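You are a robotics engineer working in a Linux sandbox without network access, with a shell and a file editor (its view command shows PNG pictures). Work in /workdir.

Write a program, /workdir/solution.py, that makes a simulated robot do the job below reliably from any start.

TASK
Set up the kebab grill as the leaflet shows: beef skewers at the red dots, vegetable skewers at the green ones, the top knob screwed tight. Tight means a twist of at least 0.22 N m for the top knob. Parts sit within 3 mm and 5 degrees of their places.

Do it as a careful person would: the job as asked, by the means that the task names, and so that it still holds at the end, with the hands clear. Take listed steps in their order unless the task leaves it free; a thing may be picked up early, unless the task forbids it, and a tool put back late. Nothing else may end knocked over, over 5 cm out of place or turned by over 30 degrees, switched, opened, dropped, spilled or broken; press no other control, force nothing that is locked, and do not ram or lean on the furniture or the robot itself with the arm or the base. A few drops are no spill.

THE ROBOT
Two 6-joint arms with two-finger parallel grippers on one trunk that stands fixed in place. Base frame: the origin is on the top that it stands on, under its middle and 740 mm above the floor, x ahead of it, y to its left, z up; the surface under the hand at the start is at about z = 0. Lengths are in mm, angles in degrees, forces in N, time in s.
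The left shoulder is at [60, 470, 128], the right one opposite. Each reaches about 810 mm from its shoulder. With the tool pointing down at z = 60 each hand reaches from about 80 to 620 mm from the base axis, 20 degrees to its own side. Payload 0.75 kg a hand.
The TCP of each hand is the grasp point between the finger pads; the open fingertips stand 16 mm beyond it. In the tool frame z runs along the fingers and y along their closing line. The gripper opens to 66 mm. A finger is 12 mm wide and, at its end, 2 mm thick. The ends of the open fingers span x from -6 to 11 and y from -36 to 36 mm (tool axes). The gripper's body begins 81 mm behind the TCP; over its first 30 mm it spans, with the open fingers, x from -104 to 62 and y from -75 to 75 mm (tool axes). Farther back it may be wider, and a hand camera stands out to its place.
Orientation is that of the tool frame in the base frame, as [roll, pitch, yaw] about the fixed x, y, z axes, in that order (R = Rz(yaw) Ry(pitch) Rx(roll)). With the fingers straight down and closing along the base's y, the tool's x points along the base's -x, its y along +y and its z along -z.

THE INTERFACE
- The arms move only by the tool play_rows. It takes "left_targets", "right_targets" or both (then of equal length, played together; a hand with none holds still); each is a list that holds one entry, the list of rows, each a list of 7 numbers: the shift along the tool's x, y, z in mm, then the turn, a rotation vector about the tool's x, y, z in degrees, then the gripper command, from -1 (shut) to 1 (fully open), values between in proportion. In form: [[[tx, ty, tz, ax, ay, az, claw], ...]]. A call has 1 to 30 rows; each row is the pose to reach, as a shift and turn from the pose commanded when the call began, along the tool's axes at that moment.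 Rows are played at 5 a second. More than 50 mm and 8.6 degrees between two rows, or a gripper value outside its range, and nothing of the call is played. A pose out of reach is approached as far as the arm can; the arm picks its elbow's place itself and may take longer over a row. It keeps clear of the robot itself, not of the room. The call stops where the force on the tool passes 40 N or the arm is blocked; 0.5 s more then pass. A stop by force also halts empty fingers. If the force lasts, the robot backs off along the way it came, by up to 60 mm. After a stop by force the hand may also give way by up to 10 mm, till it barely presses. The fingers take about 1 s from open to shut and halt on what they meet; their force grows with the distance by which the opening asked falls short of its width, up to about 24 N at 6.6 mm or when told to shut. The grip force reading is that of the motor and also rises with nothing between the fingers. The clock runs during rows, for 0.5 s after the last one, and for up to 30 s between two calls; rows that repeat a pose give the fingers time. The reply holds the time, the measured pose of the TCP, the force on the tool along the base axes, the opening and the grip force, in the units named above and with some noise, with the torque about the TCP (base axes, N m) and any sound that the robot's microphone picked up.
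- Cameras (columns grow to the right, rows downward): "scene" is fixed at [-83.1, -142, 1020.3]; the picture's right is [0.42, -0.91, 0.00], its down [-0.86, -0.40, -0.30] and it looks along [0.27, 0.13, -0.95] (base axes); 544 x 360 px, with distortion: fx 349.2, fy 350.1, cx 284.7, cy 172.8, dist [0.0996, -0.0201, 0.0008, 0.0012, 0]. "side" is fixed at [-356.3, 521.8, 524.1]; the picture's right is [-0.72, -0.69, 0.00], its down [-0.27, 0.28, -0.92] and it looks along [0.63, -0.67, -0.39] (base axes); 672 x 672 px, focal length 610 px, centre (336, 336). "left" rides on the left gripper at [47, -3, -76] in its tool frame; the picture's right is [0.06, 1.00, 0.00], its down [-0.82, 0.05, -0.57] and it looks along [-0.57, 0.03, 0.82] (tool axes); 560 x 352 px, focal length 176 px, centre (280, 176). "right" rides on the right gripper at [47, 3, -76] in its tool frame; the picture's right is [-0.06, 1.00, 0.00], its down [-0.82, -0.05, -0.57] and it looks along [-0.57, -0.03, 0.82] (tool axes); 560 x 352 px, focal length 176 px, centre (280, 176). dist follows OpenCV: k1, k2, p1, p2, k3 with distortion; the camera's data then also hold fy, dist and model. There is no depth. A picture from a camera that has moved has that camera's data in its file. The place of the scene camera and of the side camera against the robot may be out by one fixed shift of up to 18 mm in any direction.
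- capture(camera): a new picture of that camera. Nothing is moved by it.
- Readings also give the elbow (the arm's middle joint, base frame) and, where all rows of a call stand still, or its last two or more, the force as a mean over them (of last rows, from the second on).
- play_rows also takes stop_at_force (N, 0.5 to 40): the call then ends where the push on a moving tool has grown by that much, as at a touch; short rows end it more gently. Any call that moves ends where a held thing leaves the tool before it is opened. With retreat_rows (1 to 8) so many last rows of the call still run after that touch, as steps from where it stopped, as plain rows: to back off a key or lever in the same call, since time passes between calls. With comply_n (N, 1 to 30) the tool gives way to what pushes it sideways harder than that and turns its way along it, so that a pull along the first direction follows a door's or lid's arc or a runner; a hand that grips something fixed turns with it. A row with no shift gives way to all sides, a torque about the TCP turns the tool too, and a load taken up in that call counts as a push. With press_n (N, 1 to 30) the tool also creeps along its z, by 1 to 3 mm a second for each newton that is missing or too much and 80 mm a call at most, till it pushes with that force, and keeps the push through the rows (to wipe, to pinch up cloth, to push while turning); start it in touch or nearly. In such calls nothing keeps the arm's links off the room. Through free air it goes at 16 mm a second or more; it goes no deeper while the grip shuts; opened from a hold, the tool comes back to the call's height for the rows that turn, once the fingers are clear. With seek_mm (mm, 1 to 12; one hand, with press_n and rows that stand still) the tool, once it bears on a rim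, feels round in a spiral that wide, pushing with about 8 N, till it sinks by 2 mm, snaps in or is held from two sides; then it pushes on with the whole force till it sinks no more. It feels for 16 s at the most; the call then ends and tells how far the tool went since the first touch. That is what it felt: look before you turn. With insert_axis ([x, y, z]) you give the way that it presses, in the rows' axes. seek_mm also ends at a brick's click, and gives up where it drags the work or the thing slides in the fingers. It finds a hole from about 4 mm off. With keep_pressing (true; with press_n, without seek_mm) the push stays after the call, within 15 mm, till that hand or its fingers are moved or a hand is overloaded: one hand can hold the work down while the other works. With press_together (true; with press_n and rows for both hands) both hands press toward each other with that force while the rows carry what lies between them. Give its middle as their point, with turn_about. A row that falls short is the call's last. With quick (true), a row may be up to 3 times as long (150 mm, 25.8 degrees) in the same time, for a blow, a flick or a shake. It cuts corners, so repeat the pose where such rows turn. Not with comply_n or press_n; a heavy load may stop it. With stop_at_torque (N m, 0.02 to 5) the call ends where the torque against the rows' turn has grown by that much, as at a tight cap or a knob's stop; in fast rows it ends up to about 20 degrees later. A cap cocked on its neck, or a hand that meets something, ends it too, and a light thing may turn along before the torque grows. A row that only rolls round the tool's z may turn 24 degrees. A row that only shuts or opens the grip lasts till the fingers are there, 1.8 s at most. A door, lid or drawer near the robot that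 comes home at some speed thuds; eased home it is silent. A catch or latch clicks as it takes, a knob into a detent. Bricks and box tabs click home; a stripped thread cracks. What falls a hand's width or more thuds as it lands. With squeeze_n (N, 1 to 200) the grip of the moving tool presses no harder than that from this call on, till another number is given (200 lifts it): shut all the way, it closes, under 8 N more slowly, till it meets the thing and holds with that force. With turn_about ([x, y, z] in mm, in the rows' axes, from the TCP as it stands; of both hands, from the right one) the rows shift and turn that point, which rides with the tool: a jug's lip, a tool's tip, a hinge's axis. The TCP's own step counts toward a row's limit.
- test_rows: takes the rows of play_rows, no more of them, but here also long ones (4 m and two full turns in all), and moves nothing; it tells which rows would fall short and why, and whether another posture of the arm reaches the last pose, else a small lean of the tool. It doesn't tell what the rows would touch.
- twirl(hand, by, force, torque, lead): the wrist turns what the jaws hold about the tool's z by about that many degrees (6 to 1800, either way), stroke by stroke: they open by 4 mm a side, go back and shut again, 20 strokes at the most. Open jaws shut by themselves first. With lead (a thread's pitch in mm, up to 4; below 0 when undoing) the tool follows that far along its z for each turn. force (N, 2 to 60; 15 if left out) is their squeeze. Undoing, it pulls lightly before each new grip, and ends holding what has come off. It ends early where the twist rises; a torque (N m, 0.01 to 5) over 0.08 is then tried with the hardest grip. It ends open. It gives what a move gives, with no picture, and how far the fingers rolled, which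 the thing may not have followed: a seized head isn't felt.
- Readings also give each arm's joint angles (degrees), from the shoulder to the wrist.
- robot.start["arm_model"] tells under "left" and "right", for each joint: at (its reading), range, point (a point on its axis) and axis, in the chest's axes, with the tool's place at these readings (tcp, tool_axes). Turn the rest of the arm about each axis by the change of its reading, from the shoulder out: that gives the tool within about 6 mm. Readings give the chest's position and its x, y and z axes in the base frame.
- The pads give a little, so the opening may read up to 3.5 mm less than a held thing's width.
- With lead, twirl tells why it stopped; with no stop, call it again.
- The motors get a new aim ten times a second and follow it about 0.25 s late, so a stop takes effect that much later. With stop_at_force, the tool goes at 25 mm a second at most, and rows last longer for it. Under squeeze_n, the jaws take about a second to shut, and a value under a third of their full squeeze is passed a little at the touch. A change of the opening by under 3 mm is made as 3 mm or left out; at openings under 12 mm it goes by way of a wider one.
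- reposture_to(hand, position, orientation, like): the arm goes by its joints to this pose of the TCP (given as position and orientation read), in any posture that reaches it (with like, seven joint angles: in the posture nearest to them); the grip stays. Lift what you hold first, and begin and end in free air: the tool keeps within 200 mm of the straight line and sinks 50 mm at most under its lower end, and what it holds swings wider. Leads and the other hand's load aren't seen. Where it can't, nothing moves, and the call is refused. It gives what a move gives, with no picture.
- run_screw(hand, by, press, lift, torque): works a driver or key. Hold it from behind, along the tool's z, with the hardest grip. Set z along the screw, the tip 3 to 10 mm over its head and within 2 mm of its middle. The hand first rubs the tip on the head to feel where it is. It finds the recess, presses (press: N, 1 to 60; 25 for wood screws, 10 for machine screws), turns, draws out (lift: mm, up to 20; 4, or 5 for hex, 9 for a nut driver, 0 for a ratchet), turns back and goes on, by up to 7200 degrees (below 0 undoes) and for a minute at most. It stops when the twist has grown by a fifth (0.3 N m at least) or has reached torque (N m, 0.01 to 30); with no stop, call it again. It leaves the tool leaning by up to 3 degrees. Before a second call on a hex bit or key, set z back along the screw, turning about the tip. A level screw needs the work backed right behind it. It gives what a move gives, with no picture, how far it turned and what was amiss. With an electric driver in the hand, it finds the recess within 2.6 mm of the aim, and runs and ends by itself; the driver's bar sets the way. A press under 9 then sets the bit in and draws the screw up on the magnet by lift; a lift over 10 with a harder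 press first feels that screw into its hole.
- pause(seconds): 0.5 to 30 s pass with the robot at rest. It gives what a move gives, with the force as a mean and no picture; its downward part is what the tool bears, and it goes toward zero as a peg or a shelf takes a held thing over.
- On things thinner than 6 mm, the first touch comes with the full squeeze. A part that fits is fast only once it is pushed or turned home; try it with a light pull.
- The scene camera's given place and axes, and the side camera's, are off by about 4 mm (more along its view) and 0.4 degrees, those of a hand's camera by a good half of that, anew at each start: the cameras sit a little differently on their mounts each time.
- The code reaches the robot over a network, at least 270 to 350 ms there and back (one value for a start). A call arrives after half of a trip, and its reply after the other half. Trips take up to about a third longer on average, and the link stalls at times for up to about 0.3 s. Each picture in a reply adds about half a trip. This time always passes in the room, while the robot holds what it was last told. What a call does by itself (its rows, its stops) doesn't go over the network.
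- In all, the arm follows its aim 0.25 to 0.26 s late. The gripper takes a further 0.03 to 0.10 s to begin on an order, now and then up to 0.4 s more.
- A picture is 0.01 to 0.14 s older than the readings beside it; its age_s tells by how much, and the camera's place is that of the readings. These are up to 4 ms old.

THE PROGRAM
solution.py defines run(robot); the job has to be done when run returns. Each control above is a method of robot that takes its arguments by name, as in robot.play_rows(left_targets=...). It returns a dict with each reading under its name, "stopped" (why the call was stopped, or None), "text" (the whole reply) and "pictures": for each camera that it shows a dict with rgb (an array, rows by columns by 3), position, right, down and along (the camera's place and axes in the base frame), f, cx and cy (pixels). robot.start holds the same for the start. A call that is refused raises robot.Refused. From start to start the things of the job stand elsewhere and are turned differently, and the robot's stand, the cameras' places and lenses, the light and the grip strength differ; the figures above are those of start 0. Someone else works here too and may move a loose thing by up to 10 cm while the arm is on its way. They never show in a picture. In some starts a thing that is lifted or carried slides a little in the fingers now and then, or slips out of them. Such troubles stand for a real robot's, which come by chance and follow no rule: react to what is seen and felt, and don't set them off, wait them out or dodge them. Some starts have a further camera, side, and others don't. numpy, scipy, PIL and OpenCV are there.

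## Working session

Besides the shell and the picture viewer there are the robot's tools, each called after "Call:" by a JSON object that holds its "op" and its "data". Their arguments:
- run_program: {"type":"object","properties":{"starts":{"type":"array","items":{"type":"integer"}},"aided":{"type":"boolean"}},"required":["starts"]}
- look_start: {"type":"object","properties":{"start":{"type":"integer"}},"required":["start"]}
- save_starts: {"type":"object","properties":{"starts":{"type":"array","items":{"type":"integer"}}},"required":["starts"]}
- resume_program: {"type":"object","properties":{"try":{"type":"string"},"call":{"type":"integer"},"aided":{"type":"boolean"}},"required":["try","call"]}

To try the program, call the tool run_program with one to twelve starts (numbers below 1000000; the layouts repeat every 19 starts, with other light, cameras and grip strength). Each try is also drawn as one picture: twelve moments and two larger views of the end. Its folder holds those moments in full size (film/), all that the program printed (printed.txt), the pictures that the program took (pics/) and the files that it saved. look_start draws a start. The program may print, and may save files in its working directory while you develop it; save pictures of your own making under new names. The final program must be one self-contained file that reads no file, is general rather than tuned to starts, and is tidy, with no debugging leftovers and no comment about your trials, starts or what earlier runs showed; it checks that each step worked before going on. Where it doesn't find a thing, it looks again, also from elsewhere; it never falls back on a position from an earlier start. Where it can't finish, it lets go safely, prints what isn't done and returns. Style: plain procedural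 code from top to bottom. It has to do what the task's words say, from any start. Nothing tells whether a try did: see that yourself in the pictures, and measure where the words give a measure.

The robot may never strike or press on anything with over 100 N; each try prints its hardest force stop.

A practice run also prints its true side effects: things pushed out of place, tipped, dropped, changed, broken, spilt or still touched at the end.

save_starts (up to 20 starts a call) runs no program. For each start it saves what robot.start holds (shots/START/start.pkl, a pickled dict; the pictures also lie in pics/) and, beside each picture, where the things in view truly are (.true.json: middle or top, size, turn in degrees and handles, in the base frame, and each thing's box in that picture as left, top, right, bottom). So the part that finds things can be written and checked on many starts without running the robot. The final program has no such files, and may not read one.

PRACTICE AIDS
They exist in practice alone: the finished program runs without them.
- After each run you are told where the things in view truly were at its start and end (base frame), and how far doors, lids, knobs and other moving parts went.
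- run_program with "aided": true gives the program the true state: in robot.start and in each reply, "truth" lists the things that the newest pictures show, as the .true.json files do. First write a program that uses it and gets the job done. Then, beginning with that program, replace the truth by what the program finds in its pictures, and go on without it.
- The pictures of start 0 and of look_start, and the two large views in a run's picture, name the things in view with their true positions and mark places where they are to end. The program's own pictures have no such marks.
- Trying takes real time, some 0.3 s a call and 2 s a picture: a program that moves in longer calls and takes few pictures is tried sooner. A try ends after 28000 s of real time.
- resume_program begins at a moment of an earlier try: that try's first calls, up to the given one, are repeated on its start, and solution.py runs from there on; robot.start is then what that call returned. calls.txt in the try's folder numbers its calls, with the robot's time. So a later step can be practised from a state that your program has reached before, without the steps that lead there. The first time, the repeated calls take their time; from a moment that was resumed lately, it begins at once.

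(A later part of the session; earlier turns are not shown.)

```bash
def grasp_pose(kind, tilt, roll, azimuth=0.0):
    """The tool's pose in the frame of the part that it holds."""
    low, past = GRASPS[kind][:2]
    return frame([0, 0, low + past * np.cos(tilt) + 6 * np.sin(tilt)], tool_axes(azimuth, tilt, roll)) @ frame([0, 0, past - 16])


def room_for(h, T, opening, skip=()):
    """How much room the arm has at each of these tool poses; the fingertips may come closer than the rest."""
    balls = hand_balls(opening)
    balls[:, 3] -= np.clip(balls[:, 2] + 20, 0, 30) * 0.3
    q = ik(h, T).reshape(-1, 6)
    return np.minimum(clearance(h, q, balls, tuple(skip) + (OTHER[h],)), 8 + joint_room(h, q)).reshape(T.shape[:-2])


def room_to_set(h, kind, T, top, skip=(), wide=0.75):
    """The room to back off from these tool poses, and to go straight up from them."""
    poses = [T @ frame([0, 0, -BACK])] + [raised(T, z) for z in np.linspace(0, top, 2 + int(top // 70))]
    return room_for(h, np.stack(poses), GRASPS[kind][2] + wide * GRASPS[kind][3], skip).min(0)


def room_to_take(h, part, G):
    return room_to_set(h, part["kind"], part["T"] @ G, lift_for(part["kind"], part["T"]), [part["name"]], 1.0)


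def lift_for(kind, T):
    """How far a part at this pose must be raised to be free, also of the post."""
    foot = apply(inv(grill["T"]), T[:3, 3])
    return max(SEATS[kind][0] + SEATS[kind][2] - foot[2], 10) if norm(foot[:2]) < 15 else LIFT


def seat_of(kind, place):
    """Where a part belongs: on the post, or on the peg of that number."""
    return grill["T"] @ frame(polar(0 if place is None else PEGS, (place or 0) * np.pi / 3, SEATS[kind][0]))


def choose_move(loose, places):
    """Takes the place that is hardest to fill, and gives it with the best part, hand and grasp, and the room that the arm has."""
    kind = loose[0]["kind"]
    G = np.array([[grasp_pose(kind, rad(tilt), roll, AZIMUTHS) for roll in (0, np.pi)] for tilt in GRASPS[kind][4]])
    take = np.array([[room_to_take(h, part, G) for h in HANDS] for part in loose])[..., None]
    q = np.array([[ik(h, part["T"] @ G) for h in HANDS] for part in loose])[..., None, :]
    liking = np.array([0, OVERHEAD[kind]])[:, None, None] - max(OVERHEAD[kind], 0) - 1.5 * np.arange(len(G))[:, None, None, None]
    liking = liking + 0.03 * np.minimum(take, 40) - 0.5 * np.abs(q[..., 3])
    choices = []
    for place in places:
        T = seat_of(kind, place) @ G
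        room = np.array([room_to_set(h, kind, T, SEATS[kind][2], [p["name"] for p in loose if on_seat(p, place, 30)]) for h in HANDS])
        room = np.minimum(take, room[..., None, :])
        if kind == "star":
            room = np.where(np.abs(wrap(AZIMUTHS[:, None] - AZIMUTHS, np.pi / 3)) < 0.01, room, -99)
        swirl = np.abs(q[..., 5] - np.array([ik(h, T)[..., None, :, 5] for h in HANDS]))
        worth = np.minimum(room, 18) + 3 * np.minimum(room - 6, 0) + liking - 3 * np.maximum(swirl - 2, 0)
        k = np.unravel_index(np.argmax(worth), worth.shape)
        choices.append((np.maximum(worth.max((1, 2, 3, 4, 5)), 0).sum(), place, loose[k[0]], HANDS[k[1]], G[k[2:5]], room[k]))
    return min(choices, key=lambda c: c[0] + 1000 * (c[-1] < 3))[1:]


def choose_pinch(part):
    """The hand and the grasp, as near the part's axis as can be, to take it from where it lies."""
    height, widest = PINCHES[part["kind"]]
    tilts = np.arange(20, widest + 1, 10)[:, None, None]
    G = frame([0, 0, height], tool_axes(AZIMUTHS, rad(tilts), np.array([[0], [np.pi]]))) @ frame([0, 0, min(GRASPS[part["kind"]][1], 7) - 16])
    room = np.array([room_to_take(h, part, G) for h in HANDS])
    worth = np.minimum(room, 13) + 3 * np.minimum(room - 8, 0) - 0.15 * tilts + dice.uniform(0, 1, room.shape)
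    k = np.unravel_index(np.argmax(worth), worth.shape)
    log("PINCH", part["name"], HANDS[k[0]], int(tilts.ravel()[k[1]]), int(k[2]), room[k])
    if room[k] < 2:
        trouble("there is no room to take the " + part["kind"])
    return HANDS[k[0]], G[k[1:]]


# ---------------------------------------------------------------- taking and carrying

def hold(h, part, G):
    """Notes the tool's pose on the part that it holds."""
    part["grasp"] = G
    balls = part_balls(part["kind"])
    arms[h]["load"] = np.c_[apply(inv(G), balls[:, :3]), balls[:, 3]]


def holding(h, part):
    return abs(arms[h]["opening"] + 1.5 - GRASPS[part["kind"]][2]) < 4.5


def check_hold(h, part):
    if not holding(h, part):
        trouble("the %s isn't in the fingers" % part["kind"])


def pinch_of(kind, G):
    """The frame on the part's axis where the pads press, with its y along their closing line."""
    return frame(apply(G, [0, 0, 16 - GRASPS[kind][1]]) * UP, turn(2, bearing(G[:3, 1]) - np.pi / 2))


def approach(h, part, G):
    """Goes to just before the part, with a look at it from above and one from near."""
    kind, views = part["kind"], []
    park(OTHER[h])
    set_grip(h, GRASPS[kind][2] + GRASPS[kind][3])
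    for lifts in ((80, 55, 30), (0,)):
        qs = ik(h, np.array([raised(part["T"] @ G @ frame([0, 0, -BACK]), z) for z in lifts]))
        if not any(travel(h, q) for q in qs[clearance(h, qs) > (12 if lifts[0] else 0)][:1]):
            if lifts[0]:
                continue
            trouble("there is no way to the " + kind)
        views.append(look(h))
        T, share = locate(views[-1:], kind, part["T"], 6 if len(views) > 1 else 22 if kind in SKEWERS else 14)
        log("locate", part["name"], share, T[:3, 3] - part["T"][:3, 3])
        if share < (0.4 if kind in SKEWERS else 0.5):
            trouble("the %s isn't where it was" % kind)
        T = T @ frame(R=turn(2, -wrap(bearing((inv(part["T"]) @ T)[:3, 0]), np.pi / 3) * (kind != "star")))
        part["T"] = T if len(views) == 1 or upright(T) else locate(views, kind, T, 3)[0]
        mark_part(part)


def grip(h, part, G):
    """Shuts the fingers on the part before them; the pads centre it and set its axis parallel to them."""
    kind, T = part["kind"], part["T"]
    glide(h, T @ G @ frame([0, 0, -BACK + 10]), 0.3)
    glide(h, T @ G, 0.3)
    settle(h, (0, 0, 8), 1.2, 3)
    miss = miss_at(h, (0, 0, 8))
    if norm(miss) > 7:
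        trouble("the fingers don't get round the " + kind)
    set_grip(h, 0)
    log("shut", miss, arms[h]["opening"], bot["reply"][h + "_grasp_force"])
    check_hold(h, part)
    pinch = pinch_of(kind, G)
    P = inv(arms[h]["T"]) @ T @ pinch
    P = nudge(np.r_[P[:3, 3] * [1, 0, 1], np.cross(P[:3, 2], unit(P[:3, 2] * [1, 0, 1]))]) @ frame(R=P[:3, :3])
    posts.pop(part["name"], None)
    hold(h, part, pinch @ inv(P))


def held_pose(h, part):
    return arms[h]["T"] @ inv(part["grasp"])


def lift(h, part):
    glide(h, raised(fk(h, arms[h]["goal"]), lift_for(part["kind"], held_pose(h, part))), 0.25)
    check_hold(h, part)


def bring(h, part, seats, top):
    """Carries the part to above that one of the seats which suits the arm best, and gives its number."""
    room = room_to_set(h, part["kind"], seats @ part["grasp"], top)
    qs = ik(h, raised(seats @ part["grasp"], top))
    worth = np.minimum(room, 20) - 0.5 * np.abs(qs[:, 3]) - 0.3 * np.abs(qs - arms[h]["q"]).sum(1)
    best = [k for k in np.argsort(-worth)[:3] if room[k] > 1]
    for level in (True, False):
        for k in best:
            log("bring", level, room[k], deg(qs[k]))
            if travel(h, qs[k], 14, level):
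                check_hold(h, part)
                return k
    trouble("there is no way to carry the " + part["kind"])


def measure_hold(h, part, view):
    """Finds in the hand's own picture how the part sits in the fingers."""
    kind, G = part["kind"], part["grasp"]
    pinch = pinch_of(kind, G)
    step, tip, most = {"star": (1.5, 3.0, 15), "guard": (1.0, 1.0, 30)}.get(kind, (0.75, 2.5, 20))
    x, z, pitch, yaw = (a.ravel() for a in np.meshgrid(np.arange(-4.5 // step, 5 // step + 1) * step, np.arange(-12, 4.1, 1.5),
                                                       rad(np.arange(-most, most + 0.1, tip)), rad(np.arange(-16, 17, 2) if kind == "star" else 0)))
    poses = view["tool"] @ inv(G) @ pinch @ frame(np.c_[x, 0 * x, z], turn(1, pitch) @ turn(2, yaw)) @ inv(pinch)
    score = edge_scores(view, part_edges(kind, G @ arms[h]["mount"]), inv(view["T"]) @ poses)
    cost = 0.004 * np.hypot(x, z) + (0.5 if kind == "knob" else 0.25) * np.abs(pitch)
    doubt = [1.0, 0.3, 1.0] + ([0.03] * 3 if kind == "star" else [0.008, 0.008 if kind == "knob" else 0.02, 1e-4])
    T, share = best_fit([view], lambda _, C: part_edges(kind, C), poses, score, cost, pinch[2, 3], lambda T: ((T @ pinch)[:3, :3], doubt), 7)
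    log("hold", kind, share, *(lambda D: (D[:3, 3], deg(rotvec(D[:3, :3]))))(inv(pinch) @ G @ inv(view["tool"]) @ T @ pinch))
    log("note", view.update(kind=kind, G0=G, G1=inv(T) @ view["tool"], holder=view["tool"], share=share))
    if share > 0.45:
        hold(h, part, inv(T) @ view["tool"])


def watch(h, part):
    """Takes the other hand to where it sees a held skewer from the side, clear of the holder's next moves; gives its picture or None."""
    T, closing = held_pose(h, part), arms[h]["T"][:3, 1]
    alike = np.array([p["T"][:3, 3] - T[:3, 3] for p in parts if p["kind"] == part["kind"] and p is not part])

    def liking(ways):
        aside = np.abs(np.cross(ways[:, None], alike)[..., 2]).min(1)
        return (0.02 + (ways @ closing) ** 4) * np.clip(aside / 40, 0.3, 1)

    walls, last = walls_round(T), ik(h, raised(arms[h]["T"], -50) @ frame([0, 0, -BACK]))
    sweep = np.vstack([arm_posts(h), arm_posts(h, last)]) - [0, 0, 0, 25, 0]
    posts["sweep"] = sweep[sweep[:, 2] > 8]
    P = apply(T, np.vstack([polar(8, np.arange(4) * np.pi / 2, z) for z in (5, 30, 60, 100)]))
    view = peer(OTHER[h], P, walls, (110, 280), (-5, 28), liking)
    del posts["sweep"]
    return view


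def sight_skewer(h, part, view, bare):
    """The grasp on a skewer as the other hand's picture shows it, by the food and by the rod's end if that is bare; None if unseen."""
    kind, G = part["kind"], part["grasp"]
    pinch = pinch_of(kind, G)

    def swung(pitch, z):
        return view["tools"][h] @ inv(G) @ pinch @ frame(polar(0, pitch, z), turn(1, pitch)) @ inv(pinch)

    pitch, z = (a.ravel() for a in np.meshgrid(rad(np.arange(-21, 21.1, 0.35)), np.arange(-15, 13 if bare else 28, 1.5)))
    score = food_scores(view, kind, swung(pitch, z)) - 0.4 * np.abs(pitch) - 0.005 * np.abs(z)
    k = np.argmax(score)
    fine = pitch[k] + rad(np.arange(-1.4, 1.41, 0.07))
    rod = rod_scores(view, swung(fine, z[k])) * np.exp(-0.5 * ((fine - pitch[k]) / rad(0.9)) ** 2)
    log("side", score[k], -165 * pitch[k], z[k], "rod", rod.max(), -165 * fine[np.argmax(rod)], "square", abs(unit(view["T"][:3, 3] - held_pose(h, part)[:3, 3]) @ arms[h]["T"][:3, 1]))
    log("note", view.update(kind=kind, G1=G, holder=view["tools"][h], side=True))
    if score[k] < 0.4:
        return None
    return inv(swung(fine[np.argmax(rod)] if bare and rod.max() > 40 else pitch[k], z[k] * (abs(z[k]) > 5))) @ view["tools"][h]


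def base_in_place(h, view):
    """Checks the base in a picture of that hand, past its load."""
    for *centre, r in arms[h]["load"]:
        cover(view, centre + r * np.vstack([np.eye(3), -np.eye(3)]) * 1.3, 2, arms[h]["mount"])
    return fit_base(view, 0.8)


# ---------------------------------------------------------------- setting parts on the grill

# The skewers are all left leaning the same way round the post. The star is turned to meet them, and then back to right them.
LEAN, STAR_TURN = 6.0, rad(-1.5)


def round_post(place):
    return grill["T"][:3, :3] @ polar(1, (place + 1.5) * np.pi / 3)


def on_seat(part, place, high=None):
    """Whether the part stands on that seat, or no higher than given above it."""
    kind = part["kind"]
    off = part["T"][:3, 3] - seat_of(kind, place)[:3, 3]
    return upright(part["T"]) and norm(off[:2]) < (11 if kind in SKEWERS else 4.5) and -8 < off[2] < (high or SEATS[kind][3])


def sits_well(part, place):
    """Whether the part is on its seat, a skewer with the right lean and the star with the right turn."""
    seat = seat_of(part["kind"], place)
    if part["kind"] in SKEWERS and norm((part["T"][:3, 3] - seat[:3, 3] - LEAN * round_post(place))[:2]) > 4.5:
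        return False
    if part["kind"] == "star" and abs(wrap(bearing((inv(seat) @ part["T"])[:3, 0]) - STAR_TURN, np.pi / 3)) > rad(2):
        return False
    return on_seat(part, place)


def note_placed(part, place):
    kind = part["kind"]
    part.update(placed=True, place=place)
    posts.pop(part["name"], None)
    x, y, z = apply(inv(grill["T"]), seat_of(kind, place)[:3, 3] + (LEAN / 2 * round_post(place) if kind in SKEWERS else 0))
    grill["on"][part["name"]] = [[x, y, r, z + foot, z + top] for r, foot, top in SHAPES[kind]]
    mark_base()


def note_loose(part):
    part["placed"] = False
    grill["on"].pop(part["name"], None)
    mark_part(part)


def foot_of(h, part, seat):
    return apply(inv(seat), held_pose(h, part)[:3, 3])


def sink(h, part, seat, z, pace=0.15):
    """Sends the part's foot to that height over the seat; gives the height that it gets to."""
    glide(h, raised(seat @ part["grasp"], z), pace)
    check_hold(h, part)
    log("  at", float(z), foot_of(h, part, seat), bot["reply"][h + "_force"])
    return foot_of(h, part, seat)[2]


def wiggle(h, part, seat, z, sizes=(1.5, 3.0, 4.5, 6.0)):
    """Circles and twists the part, ever wider, where it bears at that height; True as soon as it sinks."""
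    a = np.arange(19) * np.pi / 6
    for size in sizes:
        ways = frame(polar(size * np.minimum(1, np.minimum(a, a[::-1])), 1.3 * a, z - 8), turn(2, rad(1.5 * size) * np.sin(a)))
        play(h, ik(h, seat @ ways @ part["grasp"]))
        log("  wiggle", size, foot_of(h, part, seat)[2], bot["reply"][h + "_force"])
        if foot_of(h, part, seat)[2] < z - 3:
            return True
    return False


def push_home(h, part, seat, start):
    """Lowers the part along its guide till it bears, with a wiggle where it sticks; True if it may be let go there."""
    kind = part["kind"]
    home = 22 if kind == "star" else SEATS[kind][3]
    for level in np.linspace(max(start, -7), -7, 1 + int(np.ceil(max(start + 7, 0) / 22))):
        z = sink(h, part, seat, level)
        if z > max(level + 7, home):
            if kind in SKEWERS or not wiggle(h, part, seat, z):
                return False
            z = sink(h, part, seat, level)
    if kind in ("guard", "knob"):
        wiggle(h, part, seat, z, [2.0])
        z = sink(h, part, seat, -7)
    if z < -3.5:
        z = sink(h, part, seat, -13)
    return -7 < z < home


def lower(h, part, seat):
    """Lines the part up just over its guide and lowers it; True if it goes on."""
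    (_, entry, top, _), foot = SEATS[part["kind"]], inv(part["grasp"])[:3, 3]
    if top > entry + 25:
        sink(h, part, seat, top, 0.2)
        settle(h, foot, 1.5, 2)
    for level in np.linspace(top, entry + 6, 2 + (top - entry) // 24)[1:]:
        z = sink(h, part, seat, level)
        if z > level + 7 and not (part["kind"] not in SKEWERS and wiggle(h, part, seat, z)):
            return False
    settle(h, foot, 0.7, 4)
    return push_home(h, part, seat, entry - 11)


def insert(h, part, place):
    """Carries the held part to its place and onto its guide, measuring anew for each try; gives the seat, turned as the part is."""
    kind, top, spin = part["kind"], SEATS[part["kind"]][2], None
    turns = frame(R=turn(2, AZIMUTHS[::6] if kind == "star" else AZIMUTHS))
    for attempt in range(6 if kind in SKEWERS else 4):
        spin = turns[bring(h, part, seat_of(kind, place) @ turns, top)] if spin is None else spin
        view = look(h)
        if kind not in SKEWERS:
            measure_hold(h, part, view)
        if not base_in_place(h, view):
            find_base(OTHER[h])
            spin = None
            continue
        seat = seat_of(kind, place) @ spin
        side = watch(h, part) if kind in SKEWERS else None
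        G = sight_skewer(h, part, side, True) if side else None
        if G is not None:
            hold(h, part, G)
        aside = polar(4.0, bearing((seat @ part["grasp"])[:3, 2]) + np.pi * attempt) * (kind in SKEWERS and attempt > (3 if side else 0))
        leans = [(p["T"] - seat_of(p["kind"], p["place"]))[:3, 3] @ round_post(p["place"]) for p in parts if p["kind"] in SKEWERS and p["placed"]]
        if lower(h, part, frame(aside) @ seat @ frame(R=turn(2, np.mean(leans) / PEGS if kind == "star" else 0))):
            G = sight_skewer(h, part, look(OTHER[h]), False) if side else None
            tip = np.zeros(3) if G is None else apply(inv(seat) @ arms[h]["T"], inv(G)[:3, 3])
            if norm(tip[:2]) < 8 and tip[2] < 12:
                return seat
        sink(h, part, seat, top, 0.3)
    trouble("the %s doesn't go on" % kind)


def release(h, part):
    width, spare = GRASPS[part["kind"]][2:4]
    check_hold(h, part)
    part["T"] = held_pose(h, part)
    set_grip(h, width + 0.75 * spare, 2)
    arms[h]["load"] = NOTHING
    glide(h, fk(h, arms[h]["goal"]) @ frame([0, 0, -BACK]), 0.3)


def above_seat(kind, seat):
    """The poses at which a part may be found on its guide."""
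    return np.array([raised(seat, z) for z in np.arange(0, 1 if kind in SKEWERS else min(SEATS[kind][1], 25) + 5, 5)])


def leave(h, part, place, seat):
    """Gives the part its last touch, lets go and looks where it is."""
    kind, z = part["kind"], foot_of(h, part, seat)[2]
    aim = raised(seat, z - 3) @ frame(R=turn(2, STAR_TURN * (kind == "star")))
    if kind in SKEWERS:
        pivot = raised(seat, 13)[:3, 3]
        glide(h, nudge(np.r_[pivot, np.cross(UP, round_post(place)) * (LEAN + 1.5) / 155]) @ frame(-pivot) @ raised(aim, 2) @ part["grasp"], 0.1)
        settle(h, (0, 0, 8), 1.2, 3)
        aim = frame(LEAN * round_post(place)) @ aim
    else:
        sink(h, part, aim if z < 6 or kind != "star" else raised(held_pose(h, part), -3), 0)
    release(h, part)
    view = look(h)
    T, share = locate([view], kind, above_seat(kind, seat), 10 if kind in SKEWERS else 3, 0.5 if kind in SKEWERS else 4.0)
    part["T"] = T if share > 0.5 else raised(aim, 3)
    part["touches"] += 1
    log("LEFT", part["name"], share, apply(frame(R=turn(2, -(place or 0) * np.pi / 3)) @ inv(seat_of(kind, place)), T[:3, 3]), deg(bearing((inv(seat) @ T)[:3, 0])))
    if not base_in_place(h, view):
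        mark_part(part)
        find_base(h)
        if not on_seat(part, place):
            trouble("the base has been moved")
        return True
    return sits_well(part, place) or part["touches"] > 2 and (on_seat(part, place) or z < SEATS[kind][3])


def mount(h, part, G, place):
    """Takes the part and sets it in its place; where it doesn't sit well, grips it again and presses it home."""
    kind = part["kind"]
    approach(h, part, G)
    there = on_seat(part, place)
    grip(h, part, G)
    if there:
        seat = frame(seat_of(kind, place)[:3, 3], part["T"][:3, :3])
        seat = seat @ frame(R=turn(2, -wrap(bearing((inv(grill["T"]) @ seat)[:3, 0]), np.pi / 3) * (kind == "star")))
    else:
        lift(h, part)
        seat = insert(h, part, place)
    for attempt in range(4):
        if leave(h, part, place, seat):
            note_placed(part, place)
            return
        if attempt < 3:
            grip(h, part, G)
            if not push_home(h, part, seat, -7):
                break
    trouble("the %s doesn't stay in its place" % kind)


def inspect_handles():
    """Looks from above how the skewers lean; the first that the star would miss counts as loose again."""
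    view = look_down(apply(grill["T"], [0, 0, 240]), 0, 66, (110, 260))
    for part in [p for p in parts if p["kind"] in SKEWERS and p["placed"] and view]:
        T, share = locate([view], part["kind"], frame(seat_of(part["kind"], part["place"])[:3, 3]), 10, 0.5)
        log("handle", part["place"], share, apply(frame(R=turn(2, -part["place"] * np.pi / 3)) @ inv(seat_of(part["kind"], part["place"])), T[:3, 3]))
        part["T"] = T if share > 0.6 else part["T"]
        if not sits_well(part, part["place"]) and part["touches"] < 5:
            note_loose(part)
            return False
    return True


# ---------------------------------------------------------------- screwing the knob down

PITCH, TIGHT = 1.25, 0.33


def knob_poses(G, a, z):
    return seat_of("knob", None) @ frame(polar(0, a, z), turn(2, a)) @ G


def stroke_lengths(h, G, skip):
    """By how many steps the arm can turn the knob clockwise from each of the azimuths."""
    T = knob_poses(G, AZIMUTHS, 0)
    q = ik(h, T)
    fits = (room_for(h, np.stack([T, raised(T, -10)]), 48, skip).min(0) > 9) & (np.abs(q - np.roll(q, 1, 0)).max(1) < 0.6)
    return [max(int(np.argmin(np.r_[np.roll(fits[::-1], k + 1)[:30], False])) - 1, 0) for k in range(len(fits))]


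def knob_height(h, z):
    """The knob's height over its seat in a new picture, or None if it isn't seen near that height."""
    seat = seat_of("knob", None)
    T, share = locate([look(h)], "knob", np.array([raised(seat, z + dz) for dz in (0, -3, 3)]), 2, 2.0)
    log("knob at", share, apply(inv(seat), T[:3, 3]))
    return T[2, 3] - seat[2, 3] if share > 0.42 else None


def tighten(h, part, G, high, z):
    """Turns the knob on in small steps, reading the twist beyond that of the open hand; True once it is tight."""
    twists = []
    for k, a in enumerate(high - rad(np.arange(3, 49, 3))):
        if k == 3:
            set_grip(h, 0)
            check_hold(h, part)
        play(h, [ik(h, knob_poses(G, a, z))] * 3)
        twists.append(bot["reply"][h + "_moment"][2])
        net = np.array(twists[3:]) - np.median(twists[:3])
        log("  twist", 100 * np.array(twists[-1:]), 100 * net[-1:], arms[h]["opening"])
        if len(net) > 1 and net[-2:].min() > TIGHT:
            return True
    return np.median(net[-6:]) > 0.25


def screw_down(part):
    """Turns the knob down the stud, stroke by stroke, till it is tight."""
    ways = [(h, grasp_pose("knob", rad(tilt), 0)) for h in HANDS for tilt in (20, 28)]
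    lengths = np.array([stroke_lengths(h, G, [part["name"]]) for h, G in ways])
    i, k = np.unravel_index(np.argmax(lengths - np.array([0, 2, 0, 2])[:, None]), lengths.shape)
    (h, G), high, low = ways[i], AZIMUTHS[k], AZIMUTHS[k] - lengths[i, k] * AZIMUTHS[1]
    a, z, drop = (high + low) / 2, part["T"][2, 3] - seat_of("knob", None)[2, 3], PITCH * (high - low) / (2 * np.pi)
    log("range", deg(low), deg(high), z, i)
    bot["busy"] = h, part
    park(OTHER[h])
    set_grip(h, 52)
    if high - low < rad(50) or not travel(h, ik(h, knob_poses(G, a, z) @ frame([0, 0, -BACK]))):
        trouble("there is no way back to the knob")
    z = knob_height(h, z)
    if z is None:
        trouble("the knob isn't on the stud")
    glide(h, knob_poses(G, a, z), 0.3)
    stiff = False
    for stroke in range(int(14 * PITCH / drop)):
        follow(h, ik(h, knob_poses(G, np.linspace(a, high, 60), z)), 1.15)
        settle(h, (0, 0, 8), 1.5, 2)
        seen = knob_height(h, z) if stiff or stroke % 4 == 3 else None
        z = z if seen is None else (z + seen) / 2
        if stiff and tighten(h, part, G, high, z):
            break
        if not stiff:
            set_grip(h, 0)
            check_hold(h, part)
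        start = high - stiff * rad(48)
        stiff = follow(h, ik(h, knob_poses(G, np.linspace(start, low, 60), np.linspace(z, z - drop, 60))), 1.0, stop_at_torque=0.2)
        a = low + wrap(bearing((inv(knob_poses(G, low, 0) @ inv(G)) @ arms[h]["T"] @ inv(G))[:3, 0]) - (high - low) / 2) + (high - low) / 2
        z = max(z - drop * (high - a) / (high - low), -10)
        log("stroke", stroke, stiff, deg(a), z, apply(inv(seat_of("knob", None)), apply(arms[h]["T"], inv(G)[:3, 3])), bot["reply"][h + "_force"], 100 * np.array(bot["reply"][h + "_moment"]), arms[h]["opening"])
        set_grip(h, 46)
        if stiff:
            renew_aim(h)
    else:
        trouble("the knob doesn't get tight")
    set_grip(h, 50, 2)
    glide(h, fk(h, arms[h]["goal"]) @ frame([0, 0, -BACK]), 0.3)
    if z > -3.5:
        trouble("the knob is stuck high on the stud")
    part["tight"] = True


# ---------------------------------------------------------------- after a trouble

def put_down(h, part):
    """Puts the held part on a free piece of the table, as upright as the arm can; a long one that can't stand is laid down."""
    kind, G = part["kind"], part["grasp"]
    spots = GRID[::8, ::8].reshape(-1, 3)
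    spots = spots[(spots[:, 0] > 100) & (spots[:, 0] < 460) & (np.abs(spots[:, 1]) < 320)]
    worth = np.minimum(gap_to_posts(spots[:, None] + 5 * UP, 0, np.vstack(list(posts.values()))), size_of(kind) + 55) - 0.05 * np.abs(spots[:, 1])
    spots = spots[np.argsort(-worth - dice.uniform(0, 12, len(spots)))[:14]] + UP * grill["T"][2, 3]
    for tilt in rad([90, -90] if kind in SKEWERS else [0, 90, -90] if kind == "guard" else [0, 20, -20, 40, -40, 60, -60, 90, -90]):
        R = Rotation.from_rotvec(tilt * unit(G[:3, 1] * [1, 1, 0])).as_matrix()
        height = max(min(r, 14 if kind in SKEWERS else r) * abs(np.sin(tilt)) - foot * np.cos(tilt) for r, foot, _ in SHAPES[kind])
        rest = frame(UP * (height + 1) - R[:, 2] * [1, 1, 0] * SHAPES[kind][-1][2] / 2, R)
        seats = (frame(spots)[:, None] @ frame(R=turn(2, AZIMUTHS[::2])) @ rest).reshape(-1, 4, 4)
        room = np.minimum(room_to_set(h, kind, seats @ G, 50), clearance(h, ik(h, raised(seats @ G, 20))))
        if room.max() > 7:
            seats = seats[room > 7]
            seat = seats[bring(h, part, seats, 50)]
            log("PUT DOWN", part["name"], deg(tilt), seat[:3, 3])
            sink(h, part, seat, 0)
            return release(h, part)
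    trouble("there is no room to put the %s down" % kind)


def free_hand(h, part):
    """Puts down what the hand still holds, and takes both hands away; gives the pose at which the part was last had."""
    arm = arms[h]
    posts.pop("sweep", None)
    last = held_pose(h, part) if len(arm["load"]) else part["T"]
    if len(arm["load"]) and holding(h, part):
        lift(h, part)
        park(OTHER[h])
        put_down(h, part)
        last = part["T"]
    arm["load"] = NOTHING
    posts.pop(part["name"], None)
    if arm["opening"] < GRASPS[part["kind"]][2] + 6:
        set_grip(h, GRASPS[part["kind"]][2] + 0.75 * GRASPS[part["kind"]][3])
    for away in (lambda T: T @ frame([0, 0, -BACK]), lambda T: raised(T, 90)):
        T = fk(h, arm["goal"])
        gaps = clearance(h, line(h, T, away(T)))
        if gaps.min() > min(gaps[0], 8) - 3:
            glide(h, away(T))
    slabs["unknown"] = on_table(last[:3, 3]), np.array([130, 130, min(SHAPES[part["kind"]][-1][2] + 15, max(arm["T"][2, 3] - 40, 20))])
    for hand in (h, OTHER[h]):
        park(hand)
    del slabs["unknown"]
    return last


def recover(h, part):
    """Frees the hand and finds the part again, which may have been moved, have fallen, or have slid into its place."""
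    kind = part["kind"]
    note_loose(part)
    last = free_hand(h, part)
    if kind in SKEWERS and not any("grasp" in p for p in parts if p["kind"] in SKEWERS):
        return note_rack(look("scene"))
    near = [k for k in free_places(kind) if norm((last - seat_of(kind, k))[:2, 3]) < 20]
    guesses = [above_seat(kind, seat_of(kind, k)) for k in near] + [part["T"][None]] * int(norm((last - part["T"])[:2, 3]) < 20 and not near)
    find_again(part, apply(last, [0, 0, SHAPES[kind][-1][2] / 2]) * [1, 1, 0], guesses)
    if kind == "guard" and not upright(part["T"]):
        ends = part["T"], part["T"] @ frame([0, 0, SHAPES[kind][0][2]], turn(0, np.pi))
        part["T"] = max(ends, key=lambda T: choose_move([dict(part, T=T)], [None])[-1])
    for place in free_places(kind):
        if sits_well(part, place) or kind == "knob" and on_seat(dict(part, T=raised(part["T"], 5)), place):
            note_placed(part, place)


# ---------------------------------------------------------------- the job

STEPS = {"collar": [None], "guard": [None], "cup": range(6), SKEWERS[0]: (1, 3, 5), SKEWERS[1]: (0, 2, 4), "star": [None], "knob": [None]}


def free_places(kind):
    return [k for k in STEPS[kind] if not any(p["kind"] == kind and p["placed"] and p["place"] == k for p in parts)]


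def still_to_do():
    return [kind for kind in STEPS for _ in free_places(kind)] + ["tightening"] * (not any(p.get("tight") for p in parts))


def do_step(kind):
    """Sets one part of that kind, or brings one nearer to being set."""
    if kind == "tightening":
        return screw_down(next(p for p in parts if p["kind"] == "knob"))
    loose, places = [p for p in parts if p["kind"] == kind and not p["placed"]], free_places(kind)
    if not loose:
        bot["busy"] = HANDS[0], add_part(kind, on_table([280, 0]))
        trouble("a %s is still to be found" % kind)
    if kind == "star" and not inspect_handles():
        return None
    astray = [(p, k) for p in loose for k in places if norm((p["T"] - seat_of(kind, k))[:2, 3]) < 35]
    place, part, h, G, room = choose_move([astray[0][0]], [astray[0][1]]) if astray else choose_move(loose, places)
    log("MOUNT", part["name"], place, h, room, deg(np.arccos(-G[2, 2])), "under" if G[2, 0] < 0 else "over", deg(ik(h, part["T"] @ G)))
    bot["busy"] = h, part
    if room > 2:
        return mount(h, part, G, place)
    h, G = choose_pinch(part)
    bot["busy"] = h, part
    approach(h, part, G)
    grip(h, part, G)
    return recover(h, part)


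def assemble():
    """Does the leaflet's steps in their order, and recovers from a limited number of troubles."""
    troubles, shaken = 0, False
    for _ in range(60):
        if not still_to_do() or troubles > 12:
            return
        try:
            if shaken and bot["busy"]:
                recover(*bot["busy"])
            bot["busy"], shaken = None, False
            do_step(still_to_do()[0])
        except RuntimeError as why:
            print("Trying again:", why)
            log("TROUBLE", why)
            troubles, shaken = troubles + 1, True
        checkpoint("trouble" if shaken else "step")


def finish():
    """Leaves both hands empty and clear; a part that can't be put on the table is lowered till it rests on something."""
    for h in HANDS:
        try:
            if len(arms[h]["load"]):
                free_hand(*bot["busy"])
            park(h)
        except RuntimeError as why:
            print("While clearing up:", why)
            if len(arms[h]["load"]):
                follow(h, line(h, arms[h]["T"], raised(arms[h]["T"], 10 - arms[h]["T"][2, 3])), 0.2, stop_at_force=12)
                set_grip(h, FULL, 3)


def run(robot):
    wake(robot)
    try:
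        stand_clear()
        survey()
        assemble()
    except RuntimeError as why:
        print("Stopped:", why)
    finish()
    print("Not done: " + ", ".join(still_to_do()) if still_to_do() else "The grill is set up and its knob is tight.")
EOF
grep -n "def cover(" -A6 src/c_see.py | head -3; cat > dry.py <<'EOF'
exec(open('t28.py').read().split("if __name__")[0])
OUT=[]
def log(*a):
    if a[0]=='MOUNT': OUT.append('%s:%s%d%s/%d'%(a[1][:2],a[3][0],round(a[5]),a[6][0],a[4]))
    if a[0]=='bring' and not a[1]: OUT.append('FREE')
    if a[0]=='TROUBLE': OUT.append('TROUBLE %s'%a[1]); raise Exception(a[1])
    if a[0]=='peer': OUT.append('(%.1f %d %.2f)'%(a[2],a[3],a[5]))
    if a[0] in('PINCH','PUT DOWN'): OUT.append(str(a))
    if a[0]=='range': OUT.append('range %d'%(a[2]-a[1]))
def checkpoint(t): pass
locate=lambda v,k,T,*a,**kw:(T.reshape(-1,4,4)[0],1.0)
measure_hold=lambda h,p,v:None
sight_skewer=lambda *a:None
fit_base=lambda v,s:True
holding=lambda h,p:True
sits_well=lambda p,k:on_seat(p,k)
_fo=foot_of
foot_of=lambda h,p,s:np.maximum(_fo(h,p,s),[-99,-99,0])
_watch=watch
def watch(h,p):
    v=_watch(h,p)
    if v is None: OUT.append('(NONE)')
    return v
_sd=screw_down
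def screw_down(p):
    try: _sd(p)
    except RuntimeError as e: OUT.append(str(e)[-12:]); p['tight']=True
if __name__=='__main__':
  for s in map(int,sys.argv[1:]):
    R=setup(s); OUT.clear(); t0=time.time()
    if not any(p['kind']=='star' for p in parts): add_part('star',frame([560,170,0]))
    try: assemble(); finish()
    except Exception as e:
        import traceback; OUT.append(traceback.format_exc()[-600:])
    print(s,' '.join(OUT),'sim %.0f cpu %.0fs'%(R.clock,time.time()-t0),flush=True)
EOF
(OMP_NUM_THREADS=1 python dry.py 0 1 > d1.txt &  OMP_NUM_THREADS=1 python dry.py 2 3 > d2.txt; wait); cat d1.txt d2.txt
```

```text
34:def cover(view, P, grow=2, T=None):
35-    """Marks what lies behind the convex hull of the points as unseen."""
36-    hull = cv2.convexHull(np.round(project(view, P, T)).astype(np.int32))
While clearing up: the right arm has no clear way back
0 co:r53u/5 gu:l50o/20 cu:l25o/16 cu:r33o/14 cu:r25o/16 cu:r25o/16 cu:r25o/16 cu:r33o/20 be:l35u/19 (1.0 153 0.98) be:l25u/20 (1.0 164 0.95) be:l25u/22 (1.0 191 0.18) ve:r45u/20 (1.0 214 0.69) ve:l25u/19 (1.0 193 0.93) ve:l25u/21 (0.6 205 0.14) (1.0 152 1.00) st:l20u/14 kn:r20o/12 range 120 't get tight sim 1260 cpu 51s
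While clearing up: the left arm has no clear way back
1 co:r46o/7 gu:l50o/22 cu:l25o/10 cu:l25o/16 cu:l33o/18 cu:r25o/16 cu:r33o/20 cu:r33o/22 be:l25u/18 (1.0 183 0.69) be:l25u/18 (1.0 175 0.70) be:l25u/22 (1.0 155 1.01) ve:l25u/16 (1.0 158 0.99) ve:l25u/19 (0.6 264 0.53) ve:l25u/19 (1.0 207 0.93) (1.0 158 1.00) st:l20u/14 kn:r36o/12 range 270 't get tight sim 1192 cpu 56s
While clearing up: the left arm has no clear way back
2 co:r46o/7 gu:l40o/15 cu:l50o/8 cu:r33o/15 cu:r33o/15 cu:r25o/16 cu:r25o/16 cu:r33o/20 be:l25u/18 (1.0 199 0.72) be:l25u/21 (1.0 150 0.91) be:l25u/18 (1.0 178 0.50) ve:l25u/16 (1.0 154 0.81) ve:l25u/19 (1.0 202 0.95) ve:l25u/19 (1.0 217 0.57) (1.0 154 1.00) st:l20u/14 kn:r20o/11 range 220 't get tight sim 1213 cpu 54s
While clearing up: the left arm has no clear way back
3 co:r46o/7 gu:r50o/18 cu:l25o/16 cu:l42o/20 cu:r33o/20 cu:r25o/16 cu:r25o/16 cu:r25o/16 be:l25u/18 (1.0 176 0.94) be:l25u/23 (0.9 187 0.84) be:l25u/20 (1.0 184 0.18) ve:l35u/11 (1.0 184 0.90) ve:l25u/19 (1.0 190 0.96) ve:l25u/27 (1.0 273 0.14) (1.0 144 1.00) st:l20o/10 kn:r20o/12 range 119 't get tight sim 1261 cpu 51s
```

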